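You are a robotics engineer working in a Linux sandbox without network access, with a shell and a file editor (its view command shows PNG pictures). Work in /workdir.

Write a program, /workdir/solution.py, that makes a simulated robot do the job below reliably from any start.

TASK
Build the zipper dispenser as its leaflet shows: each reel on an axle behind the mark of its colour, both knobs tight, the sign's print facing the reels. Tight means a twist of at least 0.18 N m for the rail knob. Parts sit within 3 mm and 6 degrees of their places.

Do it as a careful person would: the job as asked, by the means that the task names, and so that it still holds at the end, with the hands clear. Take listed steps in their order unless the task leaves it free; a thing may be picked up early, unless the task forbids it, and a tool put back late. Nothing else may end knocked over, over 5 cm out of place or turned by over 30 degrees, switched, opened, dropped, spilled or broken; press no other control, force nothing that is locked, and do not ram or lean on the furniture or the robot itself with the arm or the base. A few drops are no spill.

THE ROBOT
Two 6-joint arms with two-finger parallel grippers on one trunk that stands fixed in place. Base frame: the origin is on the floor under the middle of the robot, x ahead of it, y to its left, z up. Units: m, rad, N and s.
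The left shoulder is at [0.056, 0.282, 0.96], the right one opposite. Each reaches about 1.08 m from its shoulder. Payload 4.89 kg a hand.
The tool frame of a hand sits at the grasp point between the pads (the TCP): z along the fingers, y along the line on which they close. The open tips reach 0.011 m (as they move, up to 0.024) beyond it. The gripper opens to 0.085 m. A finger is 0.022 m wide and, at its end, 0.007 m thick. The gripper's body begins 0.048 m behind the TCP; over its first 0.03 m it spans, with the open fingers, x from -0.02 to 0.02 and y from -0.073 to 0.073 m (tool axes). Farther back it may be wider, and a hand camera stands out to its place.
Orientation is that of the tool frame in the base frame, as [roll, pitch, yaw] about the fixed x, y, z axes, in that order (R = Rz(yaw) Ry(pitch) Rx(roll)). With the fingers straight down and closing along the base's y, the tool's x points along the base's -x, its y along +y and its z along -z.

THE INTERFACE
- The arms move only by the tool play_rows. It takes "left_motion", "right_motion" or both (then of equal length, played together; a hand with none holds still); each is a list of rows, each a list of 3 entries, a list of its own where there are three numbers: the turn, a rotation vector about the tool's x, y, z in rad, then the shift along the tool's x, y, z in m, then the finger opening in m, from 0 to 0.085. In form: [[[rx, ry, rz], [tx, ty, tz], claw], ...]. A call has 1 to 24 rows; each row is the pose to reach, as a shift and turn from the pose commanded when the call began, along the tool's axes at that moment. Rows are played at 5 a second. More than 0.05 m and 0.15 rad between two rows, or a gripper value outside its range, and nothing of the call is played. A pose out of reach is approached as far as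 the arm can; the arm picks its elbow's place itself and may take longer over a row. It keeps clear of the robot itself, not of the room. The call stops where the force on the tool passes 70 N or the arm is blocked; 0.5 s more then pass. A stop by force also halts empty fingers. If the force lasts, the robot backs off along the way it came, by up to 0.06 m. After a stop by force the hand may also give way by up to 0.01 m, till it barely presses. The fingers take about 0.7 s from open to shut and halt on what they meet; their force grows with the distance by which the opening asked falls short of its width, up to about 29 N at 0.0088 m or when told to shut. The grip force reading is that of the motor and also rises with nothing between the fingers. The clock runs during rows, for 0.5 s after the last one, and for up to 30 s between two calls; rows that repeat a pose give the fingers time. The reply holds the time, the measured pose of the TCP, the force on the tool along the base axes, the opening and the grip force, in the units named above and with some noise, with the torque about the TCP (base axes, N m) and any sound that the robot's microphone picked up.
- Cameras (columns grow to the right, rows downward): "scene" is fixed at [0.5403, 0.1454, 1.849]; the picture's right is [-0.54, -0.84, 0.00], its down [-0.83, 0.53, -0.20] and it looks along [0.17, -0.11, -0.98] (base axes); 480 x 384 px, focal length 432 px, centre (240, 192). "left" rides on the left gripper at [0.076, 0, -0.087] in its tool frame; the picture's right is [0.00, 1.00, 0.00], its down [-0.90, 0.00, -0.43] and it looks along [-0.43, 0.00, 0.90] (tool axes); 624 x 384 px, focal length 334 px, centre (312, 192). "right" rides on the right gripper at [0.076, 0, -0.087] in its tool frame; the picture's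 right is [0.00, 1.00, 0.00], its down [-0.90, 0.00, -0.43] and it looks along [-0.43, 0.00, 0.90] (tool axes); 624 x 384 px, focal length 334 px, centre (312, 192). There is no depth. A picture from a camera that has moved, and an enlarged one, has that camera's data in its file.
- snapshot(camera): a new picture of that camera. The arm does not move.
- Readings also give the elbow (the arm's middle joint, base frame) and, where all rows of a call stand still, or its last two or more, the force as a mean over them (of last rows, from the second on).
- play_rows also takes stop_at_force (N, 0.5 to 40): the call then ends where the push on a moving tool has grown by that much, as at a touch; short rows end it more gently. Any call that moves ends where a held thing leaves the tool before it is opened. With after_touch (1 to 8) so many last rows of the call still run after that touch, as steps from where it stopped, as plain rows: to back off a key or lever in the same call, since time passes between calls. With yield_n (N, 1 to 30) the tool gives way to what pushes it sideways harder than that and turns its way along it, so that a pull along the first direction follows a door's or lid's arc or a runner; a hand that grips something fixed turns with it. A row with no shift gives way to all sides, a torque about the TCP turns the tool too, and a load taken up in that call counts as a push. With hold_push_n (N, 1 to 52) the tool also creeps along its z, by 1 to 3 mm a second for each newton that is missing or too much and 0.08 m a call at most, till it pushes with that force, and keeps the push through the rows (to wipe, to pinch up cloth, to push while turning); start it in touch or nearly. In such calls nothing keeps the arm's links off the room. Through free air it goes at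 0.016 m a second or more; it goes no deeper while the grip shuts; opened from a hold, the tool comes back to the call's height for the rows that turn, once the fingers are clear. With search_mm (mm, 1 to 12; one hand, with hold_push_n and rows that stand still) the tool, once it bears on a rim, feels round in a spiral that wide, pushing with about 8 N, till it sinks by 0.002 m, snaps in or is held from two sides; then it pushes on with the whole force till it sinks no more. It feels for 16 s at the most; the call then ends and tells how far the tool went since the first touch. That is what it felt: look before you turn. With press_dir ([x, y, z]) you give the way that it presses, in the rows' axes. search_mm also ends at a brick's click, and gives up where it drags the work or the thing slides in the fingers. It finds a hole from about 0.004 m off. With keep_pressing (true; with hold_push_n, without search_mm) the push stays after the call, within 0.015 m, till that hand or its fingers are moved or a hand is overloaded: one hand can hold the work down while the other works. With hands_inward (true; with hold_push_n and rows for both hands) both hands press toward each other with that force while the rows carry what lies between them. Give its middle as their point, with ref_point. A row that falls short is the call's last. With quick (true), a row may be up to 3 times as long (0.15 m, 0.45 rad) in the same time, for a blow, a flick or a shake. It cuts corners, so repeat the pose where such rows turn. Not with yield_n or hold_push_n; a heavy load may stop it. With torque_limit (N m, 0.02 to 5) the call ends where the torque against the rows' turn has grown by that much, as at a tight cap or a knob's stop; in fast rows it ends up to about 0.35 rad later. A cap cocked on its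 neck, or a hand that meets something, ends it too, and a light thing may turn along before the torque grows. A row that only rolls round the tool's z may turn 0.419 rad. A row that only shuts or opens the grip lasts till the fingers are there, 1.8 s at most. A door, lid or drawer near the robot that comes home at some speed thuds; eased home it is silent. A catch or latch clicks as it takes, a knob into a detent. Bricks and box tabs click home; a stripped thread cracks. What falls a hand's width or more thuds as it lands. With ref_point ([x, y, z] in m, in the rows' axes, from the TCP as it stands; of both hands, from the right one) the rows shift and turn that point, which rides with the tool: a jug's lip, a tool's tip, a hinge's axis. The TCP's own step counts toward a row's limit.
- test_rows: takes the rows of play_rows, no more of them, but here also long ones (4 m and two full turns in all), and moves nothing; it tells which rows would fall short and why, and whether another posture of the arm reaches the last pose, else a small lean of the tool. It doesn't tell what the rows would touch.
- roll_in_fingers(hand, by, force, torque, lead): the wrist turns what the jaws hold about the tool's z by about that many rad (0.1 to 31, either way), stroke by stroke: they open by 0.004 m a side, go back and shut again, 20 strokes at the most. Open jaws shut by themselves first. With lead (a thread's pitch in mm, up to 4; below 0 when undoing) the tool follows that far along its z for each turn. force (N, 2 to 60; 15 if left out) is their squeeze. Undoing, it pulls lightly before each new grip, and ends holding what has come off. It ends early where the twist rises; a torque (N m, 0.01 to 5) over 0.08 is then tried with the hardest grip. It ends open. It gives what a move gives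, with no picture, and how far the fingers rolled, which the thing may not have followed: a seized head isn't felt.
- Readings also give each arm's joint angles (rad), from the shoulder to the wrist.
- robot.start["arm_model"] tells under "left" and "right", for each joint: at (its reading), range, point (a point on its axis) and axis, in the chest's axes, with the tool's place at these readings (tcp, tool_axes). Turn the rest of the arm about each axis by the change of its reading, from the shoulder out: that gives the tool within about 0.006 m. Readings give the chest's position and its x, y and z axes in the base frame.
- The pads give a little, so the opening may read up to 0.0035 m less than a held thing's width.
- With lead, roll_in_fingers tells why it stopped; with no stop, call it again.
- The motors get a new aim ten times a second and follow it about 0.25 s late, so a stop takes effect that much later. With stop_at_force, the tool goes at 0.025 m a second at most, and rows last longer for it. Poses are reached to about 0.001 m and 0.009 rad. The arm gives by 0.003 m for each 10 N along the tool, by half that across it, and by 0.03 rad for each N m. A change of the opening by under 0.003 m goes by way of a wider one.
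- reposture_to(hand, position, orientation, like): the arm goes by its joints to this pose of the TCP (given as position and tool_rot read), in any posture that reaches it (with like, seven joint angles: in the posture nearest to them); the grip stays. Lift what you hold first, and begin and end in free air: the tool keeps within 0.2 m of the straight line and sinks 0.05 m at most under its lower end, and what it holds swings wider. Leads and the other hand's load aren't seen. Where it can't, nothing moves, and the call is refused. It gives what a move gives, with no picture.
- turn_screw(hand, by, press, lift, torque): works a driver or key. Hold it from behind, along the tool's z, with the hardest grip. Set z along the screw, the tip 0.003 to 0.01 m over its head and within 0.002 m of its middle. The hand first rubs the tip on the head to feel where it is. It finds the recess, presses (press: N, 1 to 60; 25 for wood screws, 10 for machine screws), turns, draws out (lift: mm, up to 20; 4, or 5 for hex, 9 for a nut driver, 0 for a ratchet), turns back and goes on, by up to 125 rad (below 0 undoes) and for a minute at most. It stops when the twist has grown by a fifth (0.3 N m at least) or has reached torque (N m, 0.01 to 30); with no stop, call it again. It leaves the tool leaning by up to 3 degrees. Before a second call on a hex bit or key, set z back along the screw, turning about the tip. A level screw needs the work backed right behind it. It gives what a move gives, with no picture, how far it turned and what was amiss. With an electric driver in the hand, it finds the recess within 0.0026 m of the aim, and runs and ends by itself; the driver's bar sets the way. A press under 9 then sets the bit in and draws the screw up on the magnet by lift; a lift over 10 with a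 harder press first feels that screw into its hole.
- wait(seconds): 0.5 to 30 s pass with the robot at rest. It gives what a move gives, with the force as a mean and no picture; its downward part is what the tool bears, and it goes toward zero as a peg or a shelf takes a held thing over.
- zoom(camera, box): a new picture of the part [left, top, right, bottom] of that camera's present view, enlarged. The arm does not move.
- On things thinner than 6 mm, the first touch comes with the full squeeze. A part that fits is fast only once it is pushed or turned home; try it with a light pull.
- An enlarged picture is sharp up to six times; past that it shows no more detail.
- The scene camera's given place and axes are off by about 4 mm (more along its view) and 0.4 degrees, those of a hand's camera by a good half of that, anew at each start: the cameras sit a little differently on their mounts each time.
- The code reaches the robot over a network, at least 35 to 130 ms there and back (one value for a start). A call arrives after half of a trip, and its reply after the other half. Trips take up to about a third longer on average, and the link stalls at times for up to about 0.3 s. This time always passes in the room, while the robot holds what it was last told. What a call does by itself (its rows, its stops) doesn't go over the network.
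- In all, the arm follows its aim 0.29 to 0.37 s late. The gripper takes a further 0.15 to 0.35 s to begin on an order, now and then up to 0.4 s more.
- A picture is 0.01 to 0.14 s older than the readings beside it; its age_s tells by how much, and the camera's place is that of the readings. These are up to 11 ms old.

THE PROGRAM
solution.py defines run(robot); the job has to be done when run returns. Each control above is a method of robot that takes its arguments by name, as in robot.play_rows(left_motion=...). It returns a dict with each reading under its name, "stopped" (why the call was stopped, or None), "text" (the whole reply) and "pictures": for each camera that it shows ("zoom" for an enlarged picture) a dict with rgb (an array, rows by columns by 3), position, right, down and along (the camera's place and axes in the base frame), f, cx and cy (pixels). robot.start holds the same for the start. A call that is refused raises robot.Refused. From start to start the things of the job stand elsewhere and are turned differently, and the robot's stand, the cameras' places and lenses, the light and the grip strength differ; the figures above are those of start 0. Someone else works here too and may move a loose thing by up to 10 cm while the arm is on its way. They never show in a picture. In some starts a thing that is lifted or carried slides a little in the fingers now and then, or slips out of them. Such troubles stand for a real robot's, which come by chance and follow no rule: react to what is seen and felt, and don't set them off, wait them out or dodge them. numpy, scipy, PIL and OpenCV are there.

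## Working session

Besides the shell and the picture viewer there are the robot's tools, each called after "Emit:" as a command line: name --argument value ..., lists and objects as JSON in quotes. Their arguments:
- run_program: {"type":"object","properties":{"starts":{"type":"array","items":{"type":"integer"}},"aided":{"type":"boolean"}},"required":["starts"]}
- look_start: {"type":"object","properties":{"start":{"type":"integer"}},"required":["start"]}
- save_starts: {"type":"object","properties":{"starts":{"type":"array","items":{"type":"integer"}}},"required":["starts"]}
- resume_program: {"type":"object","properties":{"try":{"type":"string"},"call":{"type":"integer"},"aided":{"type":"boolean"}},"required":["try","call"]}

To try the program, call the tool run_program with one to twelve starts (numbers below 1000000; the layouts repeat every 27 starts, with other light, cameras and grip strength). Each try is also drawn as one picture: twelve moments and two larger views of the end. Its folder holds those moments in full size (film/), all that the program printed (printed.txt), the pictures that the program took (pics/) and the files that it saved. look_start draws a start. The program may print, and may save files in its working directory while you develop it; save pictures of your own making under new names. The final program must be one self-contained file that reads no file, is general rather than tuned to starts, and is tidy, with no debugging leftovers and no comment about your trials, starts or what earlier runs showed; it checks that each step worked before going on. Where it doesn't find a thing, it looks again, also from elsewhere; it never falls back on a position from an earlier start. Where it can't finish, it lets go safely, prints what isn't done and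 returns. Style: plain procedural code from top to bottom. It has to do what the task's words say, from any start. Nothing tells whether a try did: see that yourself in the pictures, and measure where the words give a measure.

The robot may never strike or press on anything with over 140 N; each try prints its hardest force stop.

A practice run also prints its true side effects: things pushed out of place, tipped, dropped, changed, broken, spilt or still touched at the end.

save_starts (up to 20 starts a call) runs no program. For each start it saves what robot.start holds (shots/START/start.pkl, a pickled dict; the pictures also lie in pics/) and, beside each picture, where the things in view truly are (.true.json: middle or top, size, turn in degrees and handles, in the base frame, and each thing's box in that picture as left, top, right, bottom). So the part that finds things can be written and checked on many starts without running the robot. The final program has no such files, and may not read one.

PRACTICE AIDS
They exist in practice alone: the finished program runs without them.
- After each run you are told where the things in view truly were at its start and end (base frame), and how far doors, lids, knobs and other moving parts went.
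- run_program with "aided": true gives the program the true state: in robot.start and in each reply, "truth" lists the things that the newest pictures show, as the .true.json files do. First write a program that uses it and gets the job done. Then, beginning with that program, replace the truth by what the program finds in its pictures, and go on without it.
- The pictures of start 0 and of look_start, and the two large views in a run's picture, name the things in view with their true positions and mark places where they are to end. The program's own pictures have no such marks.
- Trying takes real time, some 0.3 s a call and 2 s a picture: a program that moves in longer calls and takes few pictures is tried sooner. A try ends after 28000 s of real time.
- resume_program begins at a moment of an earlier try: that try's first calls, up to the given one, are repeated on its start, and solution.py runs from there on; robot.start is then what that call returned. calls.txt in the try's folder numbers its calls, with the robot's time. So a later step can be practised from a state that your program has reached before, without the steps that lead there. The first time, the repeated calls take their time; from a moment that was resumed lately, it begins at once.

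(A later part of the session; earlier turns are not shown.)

```bash
cd /workdir && cat src/p1_shapes.py
```

```text
"""Builds the zipper dispenser: uprights, rail, knobs, reels on axles, sign.

The hand cameras are calibrated on the dispenser's base and survey the bench
into a height map.  Parts are found in that map and located by fitting their
edges to close pictures.  Grasps and paths are planned against the map.
Poses are 4 x 4 matrices in the robot's base frame; units are m, rad and N.
"""
import collections
import functools
import itertools

import cv2
import numpy as np
from scipy import ndimage
from scipy.spatial.transform import Rotation

MM = 0.001
HANDS = ("left", "right")
EX, EY, EZ = np.eye(3)
STATE = {}


# ---------------------------------------------------------------- geometry

def pose(rot=np.eye(3), at=(0, 0, 0)):
    out = np.eye(4)
    out[:3, :3], out[:3, 3] = rot, at
    return out


def shift(by):
    return pose(at=by)


def turn(vector):
    return pose(Rotation.from_rotvec(vector).as_matrix())


def turn_vector(T):
    return Rotation.from_matrix(T[..., :3, :3]).as_rotvec()


def inv(T):
    return np.linalg.inv(T)


def unit(v):
    v = np.asarray(v, float)
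    return v / (np.linalg.norm(v, axis=-1, keepdims=True) + 1e-12)


def place(T, points):
    """Points (n x 3) as seen outside the frame or stack of frames T."""
    return np.asarray(points) @ np.swapaxes(T[..., :3, :3], -1, -2) + T[..., None, :3, 3]


def spot(T, point):
    return T[..., :3, :3] @ np.asarray(point, float) + T[..., :3, 3]


def frame(z, x, at=(0, 0, 0)):
    """The frame with this z axis whose x axis lies nearest to x."""
    z = unit(z)
    y = unit(np.cross(z, np.asarray(x, float) + [1e-6, 2e-6, 3e-6]))
    return pose(np.c_[np.cross(y, z), y, z], at)


def nudged(T, step, about):
    """T shifted by step[:3] and turned by step[3:] about a point."""
    return shift(about + step[:3]) @ turn(step[3:]) @ shift(-about) @ T


def distance(A, B):
    return np.linalg.norm(A[..., :3, 3] - B[..., :3, 3], axis=-1)


def angle(A, B):
    trace = (A[..., :3, :3] * B[..., :3, :3]).sum((-1, -2))
    return np.arccos(np.clip((trace - 1) / 2, -1, 1))


# ------------------------------------------------------------------ solids
# A solid is (pose, half sizes, is it a cylinder round its z).

def box(x, y, z):
    """A box from three ranges in mm."""
    span = np.sort(np.array([x, y, z], float), axis=1) * MM
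    return shift(span.mean(1)), (span[:, 1] - span[:, 0]) / 2, False


def cylinder(radius, z, x=0, y=0):
    middle = np.array([x, y, (z[0] + z[1]) / 2]) * MM
    return shift(middle), np.array([radius, radius, abs(z[1] - z[0]) / 2]) * MM, True


def link(a, b, half_width, radius):
    """A gripper link between two joints given as (y, z) in mm."""
    a, b = np.array([0, *a]) * MM, np.array([0, *b]) * MM
    half = [half_width * MM, radius * MM, np.linalg.norm(b - a) / 2 + 0.8 * radius * MM]
    return frame(b - a, EX, (a + b) / 2), np.array(half), False


def moved(T, solids):
    return [(T @ at, half, is_round) for at, half, is_round in solids]


def first_hit(solids, starts, ends, grow=0.0):
    """How far along each line (0 to 1) it first meets a solid; inf if never."""
    if not len(solids) or not len(starts):
        return np.full(len(starts), np.inf)
    at, half, is_round = map(np.array, zip(*solids))
    ends = np.broadcast_to(ends, starts.shape)
    start, end = starts.mean(0), ends.mean(0)
    spread = np.sqrt(max(((starts - start) ** 2).sum(1).max(), ((ends - end) ** 2).sum(1).max()))
    aside = np.linalg.norm(np.cross(at[:, :3, 3] - start, unit(end - start)), axis=1)
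    near = aside < np.linalg.norm(half + grow, axis=1) + spread
    axes, half = at[near, :3, :3].transpose(2, 0, 1), (half[near].T + grow)[..., None]
    p = axes @ starts.T - (axes * at[near, :3, 3]).sum(-1, keepdims=True)
    d = axes @ (ends - starts).T + 1e-12
    middle, span = -p / d, half / np.abs(d)
    a, b = d[0] ** 2 + d[1] ** 2, p[0] * d[0] + p[1] * d[1]
    root = b * b - a * (p[0] ** 2 + p[1] ** 2 - half[0] ** 2)
    wall = is_round[near]
    middle[:2, wall], span[:2, wall] = (-b / a)[wall], (np.sqrt(np.maximum(root, 0)) / a)[wall]
    enter, leave = np.maximum((middle - span).max(0), 0), np.minimum((middle + span).min(0), 1)
    return np.where(enter < leave, enter, np.inf).min(0, initial=np.inf)


def gap_to(solids, points):
    """The distance of points from the nearest solid, below 0 inside."""
    gap = np.full(points.shape[:-1], np.inf)
    for at, half, is_round in solids:
        p = np.abs((points - at[:3, 3]) @ at[:3, :3])
        if is_round:
            p = np.stack([np.hypot(p[..., 0], p[..., 1]) - half[0], p[..., 2] - half[2]], -1)
        else:
            p = p - half
        gap = np.minimum(gap, np.linalg.norm(np.maximum(p, 0), axis=-1) + np.minimum(p.max(-1), 0))
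    return gap


def skin(solids, spacing):
    """Points spread over the surfaces of solids."""
    found = []
    for at, half, is_round in solids:
        axes = [np.linspace(-1, 1, int(np.ceil(2 * h / spacing)) + 1) for h in half]
        p = np.stack(np.meshgrid(*axes), -1).reshape(-1, 3)
        p = p[np.abs(p).max(1) > 0.999]
        if is_round:
            p[:, :2] = unit(p[:, :2]) * np.abs(p[:, :2]).max(1, keepdims=True)
        found.append(place(at, p * half))
    return np.vstack(found)


# ------------------------------------------------------------------- parts
# An edge sample is a row: point, direction, the two face normals, rounding.

def edge(a, b, normal1, normal2, rounding=0.0, spacing=3.0):
    """Samples along a straight edge (mm), mirrored in x and y."""
    a, b = np.array(a, float), np.array(b, float)
    count = max(1, round(np.linalg.norm(b - a) / spacing))
    rows = []
    for t in (np.arange(count) + 0.5) / count:
        point = a + t * (b - a) - rounding * (normal1 + normal2)
        for sx, sy in itertools.product((1, -1), repeat=2):
            flip = np.array([sx, sy, 1])
            rows.append(np.r_[point * flip * MM, unit(b - a) * flip,
                              normal1 * flip, normal2 * flip, rounding * MM])
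    return np.array(rows)


def offset(edges, by):
    return edges + np.r_[np.array(by) * MM, np.zeros(10)]


def outline(half_x, half_y, spacing):
    """A rectangle drawn on a face that looks up."""
    return np.vstack([edge((half_x, 0, 0), (half_x, half_y - 1, 0), EZ, EZ, 0, spacing),
                      edge((0, half_y, 0), (half_x - 1, half_y, 0), EZ, EZ, 0, spacing)])


def circle(radius, z, facing, count, rounding=None):
    """A circle drawn on an end face or, with a rounding, that face's rim."""
    rows = []
    for a in np.arange(count) * 2 * np.pi / count:
        out, face = np.array([np.cos(a), np.sin(a), 0]), facing * EZ
        side, r = (face, 0) if rounding is None else (out, rounding)
        point = radius * out + z * EZ - r * (side + face)
        rows.append(np.r_[point * MM, np.cross(EZ, out), side, face, r * MM])
    return np.array(rows)


def flanks(radius, z, count):
    """The two lines that bound a cylinder, wherever it is seen from."""
    return np.array([np.r_[0, 0, h * MM, side * EZ, np.zeros(6), radius * MM]
                     for h in np.linspace(*z, count) for side in (1, -1)])


def block(x, y, z, rounding, spacing):
    """The twelve edges of a box that is centred in x and y."""
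    rows = [edge((x, y, z[0] + 1), (x, y, z[1] - 1), EX, EY, rounding, spacing)]
    for h, face in zip(z, (-EZ, EZ)):
        rows.append(edge((0, y, h), (x - 1, y, h), EY, face, rounding, spacing))
        rows.append(edge((x, 0, h), (x, y - 1, h), EX, face, rounding, spacing))
    return np.vstack(rows)


# Places on the base (mm): x toward the sign, y to the left, z = 0 on its top.
MORTISES = [(11, y, 0) for y in (112, 56, 0, -56, -112)]
MARKS = [(-42, y, 0) for y in (84, 28, -28, -84)]
STUDS = [(-65, 128, 0), (-65, -128, 0)]
RAIL_MIDDLE, SIGN_SLOT = (-65, 0, 0), (67, 0, 0)
BASE_HEIGHT, STUD_HEIGHT, RAIL_HEIGHT, AXLE_HEIGHT, SLOT_DEPTH = 22, 24, 14, 50, 14
AXLE_LENGTH, KNOB_TORQUE = 49 * MM, 0.28

HALF_TURNS = [np.eye(4), turn(np.pi * EZ)]
END_FOR_END = [np.eye(4), turn(np.pi * EX)]
MODELS = {
    "base": {
        "solids": [box((-81, 81), (-145, 145), (-BASE_HEIGHT, 0))]
        + [cylinder(3, (0, STUD_HEIGHT), x, y) for x, y, _ in STUDS],
        "edges": np.vstack([outline(80.9, 144.9, 9), offset(outline(2.9, 80.5, 9), SIGN_SLOT)]
                           + [offset(outline(18.4, 7.4, 3.5), at) for at in MORTISES]
                           + [offset(outline(8.1, 15.1, 3.5), at) for at in MARKS]
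                           + [offset(outline(5.65, 12.65, 5), at) for at in MARKS]),
        "same": [np.eye(4)], "round": False},
    "upright": {
        "solids": [box((-25, 25), (-12, 12), (0, 44)), box((-18, 18), (-7, 7), (-16, 2)),
                   box((6.5, 25), (-12, 12), (42, 66)), box((-25, -6.5), (-12, 12), (42, 66)),
                   box((-8, 8), (-1.5, 1.5), (42, 66))],
        "edges": np.vstack([edge(*line, 0.8) for line in (
            ((25, 12, 1), (25, 12, 65), EX, EY), ((7.5, 12, 66), (24, 12, 66), EY, EZ),
            ((25, 0, 66), (25, 11, 66), EX, EZ), ((0, 12, 0), (24, 12, 0), EY, -EZ),
            ((25, 0, 0), (25, 11, 0), EX, -EZ), ((6.5, 12, 45), (6.5, 12, 65), -EX, EY),
            ((0, 12, 44), (5.5, 12, 44), EY, EZ), ((6.5, 2.5, 66), (6.5, 11, 66), -EX, EZ),
            ((0, 1.5, 66), (5.5, 1.5, 66), EY, EZ), ((18, 7, -15), (18, 7, -1), EX, EY),
            ((0, 7, -16), (17, 7, -16), EY, -EZ), ((18, 0, -16), (18, 6, -16), EX, -EZ))]),
        "same": HALF_TURNS, "round": False},
    "rail": {
        "solids": [box((-8, 8), (-118, 118), (6, 14)), box((-8, 8), (116, 140), (0, 14)),
                   box((-8, 8), (-140, -116), (0, 14))],
        "edges": np.vstack([edge((8, 0, 14), (8, 115, 14), EX, EZ, 0.5, 4),
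                            edge((8, 0, 6), (8, 115, 6), EX, -EZ, 0.5, 6)]
                           + [offset(part, (0, y, 0)) for y in (128, -128) for part in (
                               block(8, 12, (0, 14), 0.5, 3.5),
                               circle(4, 14, 1, 16), circle(4, 0, -1, 16))]),
        "same": HALF_TURNS, "round": False},
    "knob": {
        "solids": [cylinder(12.2, (0, 20))],
        "edges": np.vstack([circle(12.7, 20, 1, 48, 3.5), circle(12.7, 0, -1, 48, 2.5),
                            flanks(12.7, (4, 16), 8)]),
        "same": [np.eye(4)], "round": True},
    "axle": {
        "solids": [cylinder(5.6, (-24, 24))],
        "edges": np.vstack([circle(6, 24.5, 1, 20, 2), circle(6, -24.5, -1, 20, 2),
                            flanks(6, (-21, 21), 20)]),
        "same": END_FOR_END, "round": True},
    "reel": {
        "solids": [cylinder(42, (-13, 13))],
        "edges": np.vstack([ring for side in (1, -1) for ring in (
            circle(42, 13 * side, side, 72, 0.3), circle(24, 13 * side, side, 48),
            circle(12, 13 * side, side, 24))]),
        "same": END_FOR_END, "round": True},
    "sign": {
        "solids": [box((-2.5, 2.5), (-80, 80), (0, 150))],
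        "edges": np.array([row for row in block(2.5, 80, (0, 150), 0.2, 4)
                           if row[2] > 1 * MM or abs(row[1]) > 62 * MM]),
        "same": [np.eye(4)], "round": False},
}


def solids_of(part):
    return moved(part["pose"], MODELS[part["kind"]]["solids"])


def middle_of(part):
    return spot(part["pose"], MODELS[part["kind"]]["solids"][0][0][:3, 3])


def on_base(at, up=0):
    """The pose of a place on the base that is given in mm."""
    return STATE["base"]["pose"] @ shift((np.array(at) + up * EZ) * MM)


# ------------------------------------------------------------ hand and arm

CAMERA = pose(np.c_[EY, [-0.9033, 0, -0.4291], [-0.4291, 0, 0.9033]], (0.076, 0, -0.087))
UPPER_ARM, FOREARM, SIDE_STEP, WRIST, HAND = 0.425, 0.392, 0.134, 0.1, 0.242
SHOULDER = np.array([0.06, -0.42, 0.96])
JOINT_RANGE = np.array([[-1.5, 1.5], [-1.5, 1.8], [0.3, 2.7],
                        [-1.0, 4.6], [0.35, 2.8], [-2.97, 2.97]])
MIRROR = {"right": np.eye(4), "left": np.diag([1.0, -1, 1, 1])}
WIDEST = 0.085


def tip_reach(opening):
    """How far the finger tips reach beyond the TCP."""
    return np.sqrt(0.0571 ** 2 - (0.0376 - (WIDEST - opening) / 2) ** 2) - 0.032


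def finger_solids(opening):
    w, t = opening / 2 / MM, tip_reach(opening) / MM
    corner = [np.interp(w, (0, 13, 25, 43), v) for v in ((55, 59, 63, 63), (-62, -68, -74, -85))]
    solids = []
    for s in (1, -1):
        inner, outer = (s * (w + 7.5), t - 44), (s * (w + 26), t - 50)
        middle = (s * (0.6 * (w + 7.5) + 5.2), 0.6 * (t - 44) - 31)
        solids += [box((-11, 11), (s * w, s * (w + 7)), (t - 38, t)),
                   box((-8, 8), (s * (w + 6), s * (w + 13)), (t - 40, t - 6)),
                   link(inner, outer, 14, 6.5), link(outer, (s * corner[0], corner[1]), 14, 6.5),
                   link(inner, middle, 14, 6), link(middle, (s * 13, -77), 19.5, 6)]
    return solids


def hand_solids(opening):
    housing = (CAMERA @ shift((0, 0, -0.013)), np.full(3, 0.014), False)
    return finger_solids(opening) + [
        box((-15, 15), (-26, 26), (-70, -47)), box((-15, 15), (-43, 43), (-102, -64)),
        cylinder(39, (-200, -99)), box((-56, -30), (-17, 17), (-120, -80)),
        box((36, 72), (-8, 8), (-126, -100)), housing]


def arm_joints(hand, T):
    """Joint angles (elbow up) for tool poses, and whether the arm has them."""
    T = MIRROR[hand] @ T @ MIRROR[hand]
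    x, z = T[..., :3, 0], T[..., :3, 2]
    p = T[..., :3, 3] - HAND * z - SHOULDER
    swing = np.arctan2(p[..., 1], p[..., 0]) - np.arcsin(
        np.clip(SIDE_STEP / np.hypot(p[..., 0], p[..., 1]), -1, 1))
    out = np.stack([np.cos(swing), np.sin(swing), 0 * swing], -1)
    across = np.cross(EZ, out)
    axis = unit(np.cross(z, across))
    wrist = p - WRIST * axis
    r, h = (wrist * out).sum(-1), wrist[..., 2]
    elbow = np.arccos(np.clip(
        (r * r + h * h - UPPER_ARM ** 2 - FOREARM ** 2) / (2 * UPPER_ARM * FOREARM), -1, 1))
    lean = np.arctan2(r, h) - np.arctan2(FOREARM * np.sin(elbow), UPPER_ARM + FOREARM * np.cos(elbow))
    q = np.stack([swing, lean, elbow,
                  lean + elbow + np.arctan2(axis[..., 2], (axis * out).sum(-1)),
                  np.arccos(np.clip((z * across).sum(-1), -1, 1)),
                  np.arctan2((np.cross(x, axis) * z).sum(-1), -(axis * x).sum(-1))], -1)
    return q, np.all((q > JOINT_RANGE[:, 0]) & (q < JOINT_RANGE[:, 1]), -1)


def arm_shape(hand, q):
    """Tool poses for joint angles, and points along the arm's middle line."""
    swing, lean, elbow, bend, tilt, roll = (q[..., i, None] for i in range(6))
    out = np.cos(swing) * EX + np.sin(swing) * EY
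    across = np.cross(EZ, out)
    at_elbow = SHOULDER + UPPER_ARM * (np.sin(lean) * out + np.cos(lean) * EZ)
    at_wrist = at_elbow + FOREARM * (np.sin(lean + elbow) * out + np.cos(lean + elbow) * EZ)
    axis = np.cos(bend - lean - elbow) * out + np.sin(bend - lean - elbow) * EZ
    z = np.sin(tilt) * np.cross(across, axis) + np.cos(tilt) * across
    x = -np.cos(roll) * axis - np.sin(roll) * np.cross(z, axis)
    knee = at_wrist + SIDE_STEP * across
    root = knee + WRIST * axis
    T = np.zeros(q.shape[:-1] + (4, 4))
    T[..., :3, :], T[..., 3, 3] = np.stack([x, np.cross(z, x), z, root + HAND * z], -1), 1
    points = [at_elbow + t * (at_wrist - at_elbow) for t in (0, 0.25, 0.5, 0.75, 1)]
    points += [at_elbow + SIDE_STEP * across, (at_wrist + knee) / 2, knee - 0.02 * axis,
               (knee + root) / 2, root - 0.02 * z, root + 0.04 * z]
    return MIRROR[hand] @ T @ MIRROR[hand], np.stack(points, -2) @ MIRROR[hand][:3, :3]
```

```bash
cd /workdir && cat src/p2_vision.py
```

```text
# ---------------------------------------------------------------- pictures

TONE_STEP = 1 / 104


def tones_of(rgb):
    """A smoothed picture on a logarithmic scale."""
    tones = cv2.GaussianBlur(np.log(rgb / np.float32(25) + 1), (0, 0), 0.7)
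    return np.round(tones / TONE_STEP).astype(np.uint8)


def make_view(picture, camera, blockers=(), opening=None):
    """A picture with its camera's pose and the solids that block its sight."""
    axes = np.c_[picture["right"], picture["down"], picture["along"]]
    given = pose(Rotation.from_matrix(axes).as_matrix(), picture["position"])
    f, rgb = picture["f"], np.asarray(picture["rgb"])
    return {"camera": camera, "given": given, "pose": given @ STATE["mount"][camera], "rgb": rgb,
            "K": np.array([[f, 0, picture["cx"] - 0.5], [0, f, picture["cy"] - 0.5], [0, 0, 1]]),
            "tones": tones_of(rgb), "blockers": list(blockers), "opening": opening, "slack": 0.6 * MM}


def project(view, points):
    p = (points - view["pose"][:3, 3]) @ view["pose"][:3, :3] @ view["K"].T
    return p[..., :2] / np.maximum(p[..., 2:], 1e-3)


def in_picture(view, pixels, border=3):
    size = np.array(view["rgb"].shape[1::-1])
    return np.all((pixels > border) & (pixels < size - 1 - border), -1)


def sample(image, pixels):
    flat = np.clip(pixels, -9, 9999).astype(np.float32).reshape(-1, pixels.shape[-2], 2)
    values = cv2.remap(image, flat, None, cv2.INTER_LINEAR, borderMode=cv2.BORDER_REPLICATE)
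    return values.reshape(pixels.shape[:-1] + image.shape[2:])


def colour_at(views, points, others=()):
    """The median colour of points over the views that show them, white being 1."""
    found = [np.zeros((0, 3))]
    for view in views:
        pixels = project(view, points)
        free = np.isinf(first_hit(view["blockers"] + list(others), points, view["pose"][:3, 3]))
        colours = sample(view["rgb"], pixels) / STATE["white"][view["camera"]]
        found.append(colours[free & in_picture(view, pixels)])
    found = np.vstack(found)
    return np.median(found, 0) if len(found) else np.full(3, np.nan)


def hue(colour):
    return np.nan_to_num((colour + 0.03) / (colour + 0.03).sum(), nan=1 / 3)


# ------------------------------------------------------------ edge fitting

def visible_edges(part, view, others):
    """The points and directions of a part's edges that a view should show."""
    T, edges, eye = part["pose"], MODELS[part["kind"]]["edges"], view["pose"][:3, 3]
    points, rounding = place(T, edges[:, :3]), edges[:, 12:]
    along, normal1, normal2 = (edges[:, i:i + 3] @ T[:3, :3].T for i in (3, 6, 9))
    sight, outward = unit(eye - points), normal1 + normal2
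    front1, front2 = (normal1 * sight).sum(1) > 0.05, (normal2 * sight).sum(1) > 0.05
    grazing = unit(np.cross(along, sight))
    grazing[(grazing * outward).sum(1) < 0] *= -1
    points = points + rounding * np.where((front1 & front2)[:, None], unit(outward), grazing)
    seen = (front1 | front2 | ~outward.any(1)) & (np.abs((along * sight).sum(1)) < 0.97)
    seen &= in_picture(view, project(view, points), 5) & ~(front1 & front2 & (rounding[:, 0] > 1.2 * MM))
    points, along = points[seen], along[seen]
    seen = np.isinf(first_hit(solids_of(part), points, eye, -0.45 * MM))
    seen &= np.isinf(first_hit(view["blockers"] + list(others), points, eye, 1.5 * MM))
    return points[seen], along[seen]


def match_edges(part, view, reach, others=()):
    """Looks across each edge for a step in tone, up to reach (m) from it.

    Gives the points, each one's miss (m), how the miss changes as the point
    moves, the size of a pixel there, and whether a step was found.
    """
    points, along = visible_edges(part, view, others)
    if not len(points):
        return points, np.zeros(0), points, np.zeros(0), np.zeros(0, bool)
    pixels = project(view, points)
    tangent = unit(project(view, points + along * MM) - pixels)
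    normal = tangent[:, ::-1] * (1, -1)
    pixel = (points - view["pose"][:3, 3]) @ view["pose"][:3, 2] / view["K"][0, 0]
    span = max(2.0, reach / np.median(pixel))
    steps = np.arange(-np.ceil(span) - 1.5, np.ceil(span) + 1.6, 0.5)
    line = pixels[:, None] + normal[:, None] * steps[:, None]
    strips = sample(view["tones"], line + np.arange(-2, 3)[:, None, None, None] * tangent[:, None])
    strips = strips * np.float32(TONE_STEP)
    profile = strips.mean(0)
    slope = np.linalg.norm(profile[:, 2:] - profile[:, :-2], axis=-1)
    sideways = np.linalg.norm(strips[4] - strips[0], axis=-1)[:, 2:-2] / 4
    before, here, after, steps = slope[:, :-2], slope[:, 1:-1], slope[:, 2:], steps[2:-2]
    peaks = (here >= before) & (here > after) & (here > 0.018) & (sideways < 0.6 * here)
    worth = peaks * np.sqrt(np.minimum(here, 0.3)) * np.exp(-(steps / span) ** 2)
    at = np.arange(len(points)), worth.argmax(1)
    bend = np.minimum(before[at] - 2 * here[at] + after[at], -1e-6)
    miss = (steps[at[1]] + np.clip(0.25 * (before[at] - after[at]) / bend, -0.5, 0.5)) * pixel
    rate = np.stack([((project(view, points + 1e-5 * e) - pixels) * normal).sum(1)
                     for e in np.eye(3)], 1) / 1e-5 * pixel[:, None]
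    return points, miss, rate, pixel, worth[at] > 0


def edge_equations(part, view, reach, others, about):
    """Weighted rows that tie a small motion of the part to its edges' misses."""
    points, miss, rate, pixel, found = match_edges(part, view, reach, others)
    rows = np.c_[rate, np.cross(points - about, rate)]
    noise = np.hypot(0.5 * pixel, 0.2 * MM)
    return rows[found], miss[found], noise[found], np.maximum(reach / 2.5, noise[found] * 0.7)


def solve_edges(rows, miss, noise, tolerance, stiffness, pull):
    """The robust least-squares step, with a spring toward the first guess."""
    step = np.zeros(rows.shape[1])
    for _ in range(4):
        weight = 0.3 / noise ** 2 / (1 + ((miss - rows @ step) / tolerance) ** 2) ** 2
        weighted = rows.T * weight
        step = np.linalg.solve(weighted @ rows + stiffness, weighted @ miss + stiffness @ pull)
    return step


def fit(part, views, reach=3 * MM, others=(), slack=(0.01,) * 3 + (0.2,) * 3, axes=np.eye(4)):
    """The part moved so that its edges lie on those in the views.

    slack tells how far it may shift along and turn about the given axes.
    Each view's camera may shift too, by a slack of its own.  The result's
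    support is the share of the shown edge samples that the views bear out.
    """
    first, part, slid = part, dict(part), np.zeros((len(views), 3))
    spin = np.kron(np.eye(2), axes[:3, :3])
    stiffness = np.diag(np.repeat([1, 1] + [view["slack"] for view in views], 3) ** -2.0)
    stiffness[:6, :6] = spin @ np.diag(1 / np.square(slack)) @ spin.T
    shifted = views
    for r in np.maximum(reach * np.array([1, 1, 0.7, 0.5, 0.35, 0.25, 0.1]), 0.6 * MM):
        about, equations = middle_of(part), []
        for own, view in zip(np.eye(len(views)), shifted):
            rows, *rest = edge_equations(part, view, r, others, about)
            equations.append([np.c_[rows, np.kron(-own, rows[:, :3])]] + rest)
        pull = np.r_[middle_of(first) - about, turn_vector(first["pose"] @ inv(part["pose"])), -slid.ravel()]
        step = solve_edges(*map(np.concatenate, zip(*equations)), stiffness, pull)
        part["pose"], slid = nudged(part["pose"], step[:6], about), slid + step[6:].reshape(-1, 3)
        shifted = [dict(view, pose=shift(by) @ view["pose"]) for view, by in zip(views, slid)]
    matching = np.concatenate([matching_edges(part, view, others) for view in shifted])
    strain = np.mean([(by @ by) / view["slack"] ** 2 for view, by in zip(views, slid)])
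    return dict(part, shown=len(matching), support=matching.sum() / (len(matching) + 10) - 0.02 * strain)


def matching_edges(part, view, others):
    """Which of a part's visible edge samples a view bears out."""
    _, miss, _, pixel, found = match_edges(part, view, 1.2 * MM, others)
    return found & (np.abs(miss) < np.hypot(0.7 * pixel, 0.35 * MM))


def improve(part, views, others, good, tries):
    """Betters a poor fit by swinging it about edges that match and sliding it along them."""
    chance, corners = np.random.default_rng(0), skin(MODELS[part["kind"]]["solids"], 1.0)
    for count in range(tries):
        view = views[count % len(views)]
        lines = np.hstack(visible_edges(part, view, others))[matching_edges(part, view, others)]
        if part["support"] < good and len(lines):
            point, along = chance.choice(lines).reshape(2, 3)
            radius = np.linalg.norm(np.cross(place(part["pose"], corners) - point, along), axis=1).max()
            step = np.outer(chance.normal(size=2) * (0.005, 0.015 / radius), along).ravel()
            tried = fit(dict(part, pose=nudged(part["pose"], step, point)), views, 4 * MM, others)
            part = max(part, tried, key=lambda p: p["support"])
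    return part


def refit(part, views, others, slack, axes=None, good=0.6):
    """The best fit near a part's pose, with wider guesses where the first is poor."""
    axes = shift(middle_of(part)) if axes is None else axes
    if part["kind"] == "knob":
        slack = np.minimum(slack, (1, 1, 1, 0.004, 0.004, 0.004))
    best = fit(part, views, 2.5 * MM, others, slack, axes)
    for step in np.random.default_rng(0).normal(size=(30, 2, 3)) * np.reshape(slack, (2, 3)):
        if best["support"] < good:
            guess = dict(part, pose=nudged(part["pose"], (step @ axes[:3, :3].T).ravel(), axes[:3, 3]))
            tried = fit(guess, views, 2.5 * MM, others, slack, axes)
            best = tried if tried["support"] > best["support"] + 0.03 else best
    return best


def on_anchor(view, anchor, others):
    """A view with its camera's pose set by what it shows of a part that stands still."""
    seen = refit(anchor, [dict(view, slack=0.1 * MM)], others, (0.0015,) * 3 + (0.004,) * 3, good=0.75)
    if seen["support"] < 0.45:
        return dict(view, correction=np.eye(4), support=seen["support"], slack=1 * MM)
    correction = anchor["pose"] @ inv(seen["pose"])
    return dict(view, pose=correction @ view["pose"], correction=correction, support=seen["support"], slack=0.2 * MM)


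def calibrate(views, reaches):
    """Fits the base's pose and both hand cameras' mounts to views of the base."""
    base = STATE["base"]
    stiffness = np.diag(1 / np.square([0.05] * 3 + [0.002, 0.002, 0.2] + ([0.002] * 3 + [0.003] * 3) * 2))
    for reach in reaches:
        about, equations = base["pose"][:3, 3], []
        for view in views:
            rows, *rest = edge_equations(base, view, reach, (), about)
            wide, R = np.c_[rows, np.zeros((len(rows), 12))], view["pose"][:3, :3]
            moment = rows[:, 3:] + np.cross(about - view["pose"][:3, 3], rows[:, :3])
            column = 6 + 6 * HANDS.index(view["camera"])
            wide[:, column:column + 6] = -np.c_[rows[:, :3] @ R, moment @ R]
            equations.append([wide] + rest)
        pull = np.r_[np.zeros(3), np.cross(base["pose"][:3, 2], EZ), np.concatenate(
            [-np.r_[STATE["mount"][h][:3, 3], turn_vector(STATE["mount"][h])] for h in HANDS])]
        rows, miss, noise, tolerance = map(np.concatenate, zip(*equations))
        step = solve_edges(rows, miss, 6 * noise, 1.5 * tolerance, stiffness, pull)
        base["pose"] = nudged(base["pose"], step[:6], about)
        for hand, own in zip(HANDS, step[6:].reshape(2, 6)):
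            STATE["mount"][hand] = STATE["mount"][hand] @ shift(own[:3]) @ turn(own[3:])
        for view in views:
            view["pose"] = view["given"] @ STATE["mount"][view["camera"]]
    border = np.array([np.add(m, (sx * 7, y, 0)) for m in MARKS for sx in (1, -1) for y in (-8, 0, 8)])
    for hand in HANDS:
        own = [view for view in views if view["camera"] == hand and view["K"][0, 0] > 400]
        STATE["white"][hand] = STATE["white"][hand] * colour_at(own, place(base["pose"], border * MM))
    return np.concatenate([matching_edges(base, view, ()) for view in views]).mean()


def search_base(views):
    """A rough pose of the base: where the views look most like a drawing of it."""
    cell, size, origin = 0.004, 85, np.array([0.3, -0.8])
    x, y = (np.indices((size * 4, size * 4)) - size * 2 + 0.5) * cell / 4 / MM
    drawing = np.where((np.abs(x) < 81) & (np.abs(y) < 145), 0.3, 0.4)
    for places, half_x, half_y, tone in ((MORTISES, 18, 7, 0.0), ([SIGN_SLOT], 3, 80, 0.0),
                                         (MARKS, 8, 15, 0.9), (MARKS, 5.5, 12.5, 0.5)):
        for px, py, _ in places:
            drawing[(np.abs(x - px) < half_x) & (np.abs(y - py) < half_y)] = tone
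    drawing = cv2.resize(drawing.astype(np.float32), (size, size), interpolation=cv2.INTER_AREA)
    drawing -= cv2.GaussianBlur(drawing, (0, 0), 4)
    grid = np.moveaxis(np.indices((250, 400)), 0, -1) * cell + origin
    best = (-1, None)
    for z in np.arange(0.70, 0.86, 0.01):
        points = np.dstack([grid, np.full(grid.shape[:2], z)])
        total, count = 0, 0
        for view in views:
            pixels = project(view, points)
            tones = sample(cv2.GaussianBlur(view["tones"].mean(2) * TONE_STEP, (0, 0), 0.8), pixels)
            shown = in_picture(view, pixels) & (sample(clear_mask(view), pixels) > 0)
            total, count = total + shown * (tones - cv2.GaussianBlur(tones, (0, 0), 4)), count + shown
        plan = (total / np.maximum(count, 1)).astype(np.float32)
        plan += np.float32(0.02) * np.sign(np.sin(grid[..., 0] * 700) * np.sin(grid[..., 1] * 700))
        for yaw in np.arange(-45, 46, 3):
            turned = ndimage.rotate(drawing, yaw, reshape=False, order=1)
            _, score, _, at = cv2.minMaxLoc(cv2.matchTemplate(plan, turned, cv2.TM_CCOEFF_NORMED))
            if score > best[0]:
                middle = origin + (np.array(at[::-1]) + (size - 1) / 2) * cell
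                best = score, shift([*middle, z]) @ turn(np.radians(yaw) * EZ)
    return best


# -------------------------------------------------------------- height map

CELL = 0.002
MAP_CORNER = np.array([-0.34, -0.72, -0.06])
MAP_CELLS = (350, 720, 130)


def clear_mask(view):
    """The pixels that the camera's own fingers leave free."""
    mask = np.ones(view["rgb"].shape[:2], np.uint8)
    if view["opening"] is not None:
        tool = view["pose"] @ inv(CAMERA)
        for solid in moved(tool, finger_solids(view["opening"])):
            corners = project(view, skin([solid], 1.0)).astype(np.int32)
            cv2.fillConvexPoly(mask, cv2.convexHull(corners), 0)
    return cv2.erode(mask, np.ones((21, 21), np.uint8))


def stereo_depths(a, b):
    """A view straight down from a with the depths that it shares with b (0: none)."""
    eye, f, size = a["pose"][:3, 3], 334.0, (960, 700)
    baseline = distance(a["pose"], b["pose"])
    x = (b["pose"][:3, 3] - eye) / baseline
    y = unit(np.cross(-EZ, x))
    down = {"pose": pose(np.c_[x, y, np.cross(x, y)], eye),
            "K": np.array([[f, 0, size[0] / 2 + 70], [0, f, size[1] / 2], [0, 0, 1]])}
    least = f * baseline / (eye[2] + 0.1)
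    images, masks = [], []
    for view, slide in ((a, 0), (b, least)):
        K = down["K"] + slide * np.outer(EX, EZ)
        warp = K @ down["pose"][:3, :3].T @ view["pose"][:3, :3] @ inv(view["K"])
        images.append(cv2.warpPerspective(view["rgb"], warp, size, flags=cv2.INTER_CUBIC,
                                          borderMode=cv2.BORDER_REPLICATE))
        masks.append(cv2.warpPerspective(clear_mask(view), warp, size, flags=cv2.INTER_NEAREST))
    matcher = cv2.StereoSGBM_create(0, 176, 5, P1=300, P2=2000, disp12MaxDiff=1, preFilterCap=15,
                                    uniquenessRatio=10, speckleWindowSize=60, speckleRange=1,
                                    mode=cv2.STEREO_SGBM_MODE_SGBM_3WAY)
    disparity = matcher.compute(*images) / np.float32(16)
    row, column = np.indices(disparity.shape)
    shared = masks[0] & masks[1][row, np.clip(column - disparity, 0, size[0] - 1).astype(int)]
    depths = f * baseline / (disparity + least)
    valid = (disparity > 0) & (shared > 0)
    left, top, width, height = cv2.boundingRect(valid.astype(np.uint8))
    depths = np.where(valid, depths, 0)[top:top + height, left:left + width]
    down["depths"] = np.pad(depths, 1).astype(np.float16)
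    down["K"][:2, 2] -= left - 1, top - 1
    return down


def cell_points(heights):
    """The middles of the map's cells, at these heights."""
    xy = (np.moveaxis(np.indices(heights.shape), 0, -1) + 0.5) * CELL + STATE["corner"][:2]
    return np.dstack([xy, heights])


def cells_of(points):
    index = np.floor((points[..., :2] - STATE["corner"][:2]) / CELL).astype(int)
    return np.clip(index[..., 0], 0, MAP_CELLS[0] - 1), np.clip(index[..., 1], 0, MAP_CELLS[1] - 1)


def surface_points(pairs):
    """The places where the pairs' depths gather."""
    votes = np.zeros(MAP_CELLS, np.uint8)
    for pair in pairs:
        row, column = np.nonzero(pair["depths"])
        rays = np.c_[column, row, np.ones(len(row))] @ inv(pair["K"]).T
        points = place(pair["pose"], rays * pair["depths"][row, column, None])
        index = np.floor((points - STATE["corner"]) / CELL).astype(int)
        votes[tuple(index[np.all((index >= 0) & (index < MAP_CELLS), 1)].T)] += 1
    found = []
    for i in range(1, MAP_CELLS[0] - 1):
        sheet = ndimage.correlate(votes[i - 1:i + 2].sum(0, np.float32), [[1, 2, 1]] * 3)
        j, k = np.nonzero(((sheet >= 10) & (sheet >= ndimage.maximum_filter1d(sheet, 5, 1)))[:, 1:-1])
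        below, at, above = (sheet[j, k + n] for n in range(3))
        level = k + 1 + 0.5 * (below - above) / np.minimum(below - 2 * at + above, -1)
        found.append(np.c_[np.full(len(j), i), j, level])
    return STATE["corner"] + (np.vstack(found) + 0.5) * CELL


def stereo_heights(views):
    """The height of the top surface in each cell; NaN where none was seen."""
    pairs = [stereo_depths(a, b) for a, b in itertools.combinations(views, 2)
             if a["camera"] == b["camera"] and 0.06 < distance(a["pose"], b["pose"]) < 0.13]
    points = surface_points(pairs)
    # A surface counts where more pairs see it than see through it.
    seen, through = np.zeros((2, len(points)))
    for pair in pairs:
        last = np.array(pair["depths"].shape[::-1]) - 1
        column, row = np.clip(project(pair, points) + 0.5, 0, last).astype(int).T
        beyond = pair["depths"][row, column] - (points - pair["pose"][:3, 3]) @ pair["pose"][:3, 2]
        seen += np.abs(beyond) < 4 * MM
        through += beyond > 8 * MM
    points = points[(seen >= 2) & (seen > 0.7 * through)]
    heights = np.zeros(MAP_CELLS[:2], np.float32)
    np.maximum.at(heights, cells_of(points), points[:, 2])
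    return np.where(ndimage.binary_opening(heights > 0, np.ones((2, 2))), heights, np.nan)


def map_colours(views, heights):
    """The colour of each cell, from the three views that stand most nearly over it."""
    points = cell_points(heights)
    away, colours = np.full((3,) + heights.shape, 9.0), np.zeros((3,) + points.shape, np.float32)
    for view in views:
        pixels = project(view, points)
        aside = np.linalg.norm(points[..., :2] - view["pose"][:2, 3], axis=-1)
        better = in_picture(view, pixels) & (sample(clear_mask(view), pixels) > 0) & (aside < away.max(0))
        slot = (away[:, better].argmax(0), *np.nonzero(better))
        away[slot] = aside[better]
        colours[slot] = sample(view["rgb"], pixels)[better] / STATE["white"][view["camera"]]
    return np.median(colours, 0)


def disc(radius):
    cells = int(round(radius / CELL))
    return cv2.getStructuringElement(cv2.MORPH_ELLIPSE, (2 * cells + 1, 2 * cells + 1))


def filled(heights):
    """Heights with each gap taken from the nearest seen cell, and how far that is."""
    away, nearest = ndimage.distance_transform_edt(np.isnan(heights), return_indices=True)
    return heights[tuple(nearest)], away * CELL


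def is_green(colours):
    r, g, b = np.moveaxis(colours, -1, 0)
    return (g > 1.1 * r) & (g > 1.08 * b) & (g > 0.18)


def hull_of(mask):
    hull = np.zeros(mask.shape, np.uint8)
    cv2.fillConvexPoly(hull, cv2.convexHull(cv2.findNonZero(mask.astype(np.uint8))), 1)
    return hull > 0


def make_map(views):
    """Heights and colours of the bench, with the tray and bench made flat."""
    seen = stereo_heights(views)
    base = STATE["base"]["pose"][:3, 3]
    tray = base[2] - BASE_HEIGHT * MM
    bench = np.median(seen[seen < tray - 3 * MM])
    heights, away = filled(seen)
    heights = cv2.medianBlur(heights, 3)
    x, y, _ = np.moveaxis(cell_points(heights), -1, 0)
    top = ndimage.binary_opening(np.abs(seen - bench) < 4 * MM, disc(0.012))
    behind = x > base[0] + 0.1
    past_edge = ~hull_of(top) & ~behind & (away > 0)
    felt = is_green(map_colours(views, np.full_like(heights, tray)))
    heights = np.where(felt & (heights < tray + 0.03), np.minimum(heights, tray), heights)
    heights = np.where(past_edge, bench, np.maximum(heights, bench)).astype(np.float32)
    # What stands unseen at the back may be tall, and a wall may rise where the bench ends.
    unseen = np.where(behind, np.minimum(2.2 * np.maximum(away - 5 * MM, 0), bench + 0.3 - heights), 0)
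    unseen[y > y[top].max() - 8 * MM] = 2.0
    return {"heights": heights, "unseen": unseen.astype(np.float32), "known": away < 3 * MM,
            "clutter": np.where((away == 0) | past_edge, heights, np.nan), "fringe": np.zeros_like(felt),
            "colours": map_colours(views, heights), "bench": bench, "tray": tray, "views": views}


# ----------------------------------------------------------- finding parts

def top_of(solids, xy):
    """The height of solids over points of the plane; -inf beside them."""
    high = np.c_[xy, np.full(len(xy), 2.0)]
    return 2.0 - 4.0 * first_hit(solids, high, high - 4.0 * EZ)


def resting_turns(kind, odd):
    """The usual or the odd ways a part may lie, before it is turned about the vertical."""
    tilts, rolls = {
        "upright": (range(0, 181, 12), (0, 90)), "reel": ((0, 90), (0,)), "axle": ((90,), (0,)),
        "knob": ((0, 90), (0,)), "rail": ((0,), (0,)), "sign": ((0,), (0,))}[kind]
    if odd:
        tilts, rolls = {
            "upright": (range(15, 166, 15), (18, 36, 54, 72, 108, 126, 144, 162)),
            "rail": ((90, 180), (90,)), "sign": ((-90, -70, -30, 30, 70, 90), (90,))}.get(kind, (range(15, 166, 15), (0,)))
    return [turn(np.radians(tilt) * EX) @ turn(np.radians(roll) * EZ)
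            for tilt, roll in itertools.product(tilts, rolls) if tilt or not roll]


def could_be(kind, colours):
    """The cells whose colour suits this kind of part."""
    r, g, b = np.moveaxis(colours, -1, 0)
    most, least = colours.max(-1), colours.min(-1)
    if kind == "upright":
        return (r > 1.04 * g) & (r > 1.25 * b)
    if kind == "knob":
        return (most < 0.42) & (most - least < 0.07)
    if kind in ("axle", "rail"):
        return (most > 0.38) & (most - least < 0.2 * most) & ~is_green(colours)
    return ~is_green(colours) | (kind == "sign")


def stencil(kind, T):
    """Cell offsets under a turned part with its heights there, and the same round it."""
    solids = moved(T, MODELS[kind]["solids"])
    corners = skin(solids, 1.0)
    size = (np.abs(corners[:, :2]).max(0) / CELL).astype(int) + 7
    offsets = np.moveaxis(np.indices(2 * size + 1), 0, -1) - size
    top = top_of(solids, offsets.reshape(-1, 2) * CELL).reshape(offsets.shape[:2])
    away, nearest = ndimage.distance_transform_edt(np.isinf(top), return_indices=True)
    top = top[tuple(nearest)]
    under = (away == 0) & (top > cv2.dilate(top, np.ones((3, 3))) - 6 * MM)
    picks = []
    for mask, heights in ((under, top), ((away > 2.4) & (away < 3.6), top)):
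        keep = np.random.default_rng(0).permutation(mask.sum())[:90]
        picks += [offsets[mask][keep], heights[mask][keep]]
    return picks + [corners[:, 2].min()]


def stencil_scores(kind, T, seeds, suits):
    """How well the turned part explains the map at each seed cell, and its height there."""
    heights, known = STATE["map"]["heights"], STATE["map"]["known"]
    under, top, around, rim, lowest = stencil(kind, T)
    row = (MAP_CELLS[1], 1)
    under, around = (((seeds @ row)[:, None] + cells @ row) % heights.size for cells in (under, around))
    heights, known, suits = heights.ravel(), known.ravel(), suits.ravel()
    rest = heights[under] - top.astype(np.float32)
    z = np.sort(rest, 1)[:, len(top) // 2]
    tolerance = 4 * MM if kind == "upright" else 6 * MM
    fits = np.where(known[under], np.exp(-((rest - z[:, None]) / tolerance) ** 2), 0.5) * suits[under]
    apart = np.maximum((heights[around] < z[:, None] + rim - 7 * MM) | ~suits[around], 0.8 * ~known[around])
    return fits.mean(1) * apart.mean(1) * (z + lowest > STATE["map"]["bench"] - 7 * MM), z


def nearest_views(views, point, count):
    views = sorted(views, key=lambda view: np.linalg.norm(view["pose"][:2, 3] - point[:2]))[:3 * count]
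    return [view for view in views if in_picture(view, project(view, point), 25)
            and np.isinf(first_hit(view["blockers"], point[None], view["pose"][:3, 3], 3 * MM)[0])][:count]


def guesses_for(kind, count, taken, odd):
    """The poses of a part that best explain the map, several for each likely place."""
    heights, suits = STATE["map"]["heights"], could_be(kind, STATE["map"]["colours"])
    points = cell_points(heights)
    suits &= gap_to(taken, points) > 3 * MM
    least = {"reel": 0.018, "sign": 0.06}.get(kind, 0.007)
    raised = suits & (heights > STATE["map"]["bench"] + least) & STATE["map"]["known"]
    raised = ndimage.binary_opening(raised, np.ones((2, 2)))
    raised &= np.indices(raised.shape).sum(0) % 2 == 0
    seeds = np.argwhere(raised)
    seeds = seeds[seeds[:, 0] % 2 == 0] if kind in ("upright", "reel") else seeds
    centre = shift(-MODELS[kind]["solids"][0][0][:3, 3])
    step = {"rail": 2, "sign": 3}.get(kind, 10)
    best = []
    for rest in resting_turns(kind, odd):
        symmetric = MODELS[kind]["round"] and abs(rest[2, 2]) > 0.99
        for yaw in np.radians(np.arange(0, 1 if symmetric else 360 if kind == "upright" else 180, step)):
            T = turn(yaw * EZ) @ rest @ centre
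            score, z = stencil_scores(kind, T, seeds, suits)
            for n in np.argsort(-score)[:40]:
                if score[n] > 0.25:
                    best.append((score[n], shift([*points[tuple(seeds[n])][:2], z[n]]) @ T))
    guesses, middles = [], np.zeros((0, 3))
    for score, T in sorted(best, key=lambda found: -found[0]):
        part = {"kind": kind, "pose": T, "likeness": score}
        near = [guesses[n] for n in np.nonzero(np.linalg.norm(middles - middle_of(part), axis=1) < 0.03)[0]]
        if len(near) < 8 and (not near or score > 0.6 * near[0]["likeness"]) and not any(
                np.all(np.less(offness(part, g["pose"]), (6 * MM, 0.3))) for g in near):
            guesses.append(part)
            middles = np.vstack([middles, middle_of(part)])
        if len(guesses) >= 12 * count:
            break
    return guesses


def offness(part, target):
    """By how far and by what angle a part is off a pose, its symmetry aside."""
    model = MODELS[part["kind"]]
    same = target @ np.array(model["same"])
    if model["round"]:
        angles = np.arccos(np.clip(same[:, :3, 2] @ part["pose"][:3, 2], -1, 1))
    else:
        angles = angle(same, part["pose"])
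    return distance(target, part["pose"]), angles.min()


def search_parts(kind, count, others, odd):
    """Up to count parts of a kind in the map, apart from the known others."""
    taken = [solid for part in others for solid in solids_of(part)]
    fitted = []
    for guess in guesses_for(kind, count, taken, odd):
        guess["views"] = nearest_views(STATE["map"]["views"], middle_of(guess), 8)
        if guess["views"]:
            fitted.append(fit(guess, guess["views"], 4 * MM, taken, (0.004,) * 3 + (0.1,) * 3))
    found = []
    for part in sorted(fitted, key=lambda p: -p["support"] - 0.3 * p["likeness"]):
        inside = place(part["pose"], 0.8 * skin(MODELS[kind]["solids"], 0.01))
        if len(found) < count and all((gap_to(solids_of(rival), inside) < 2 * MM).mean() < 0.08
                                      for rival in found + list(others)):
            found.append(improve(part, part["views"], taken, 0.6, 30) if part["likeness"] > 0.6 else part)
    return found
```

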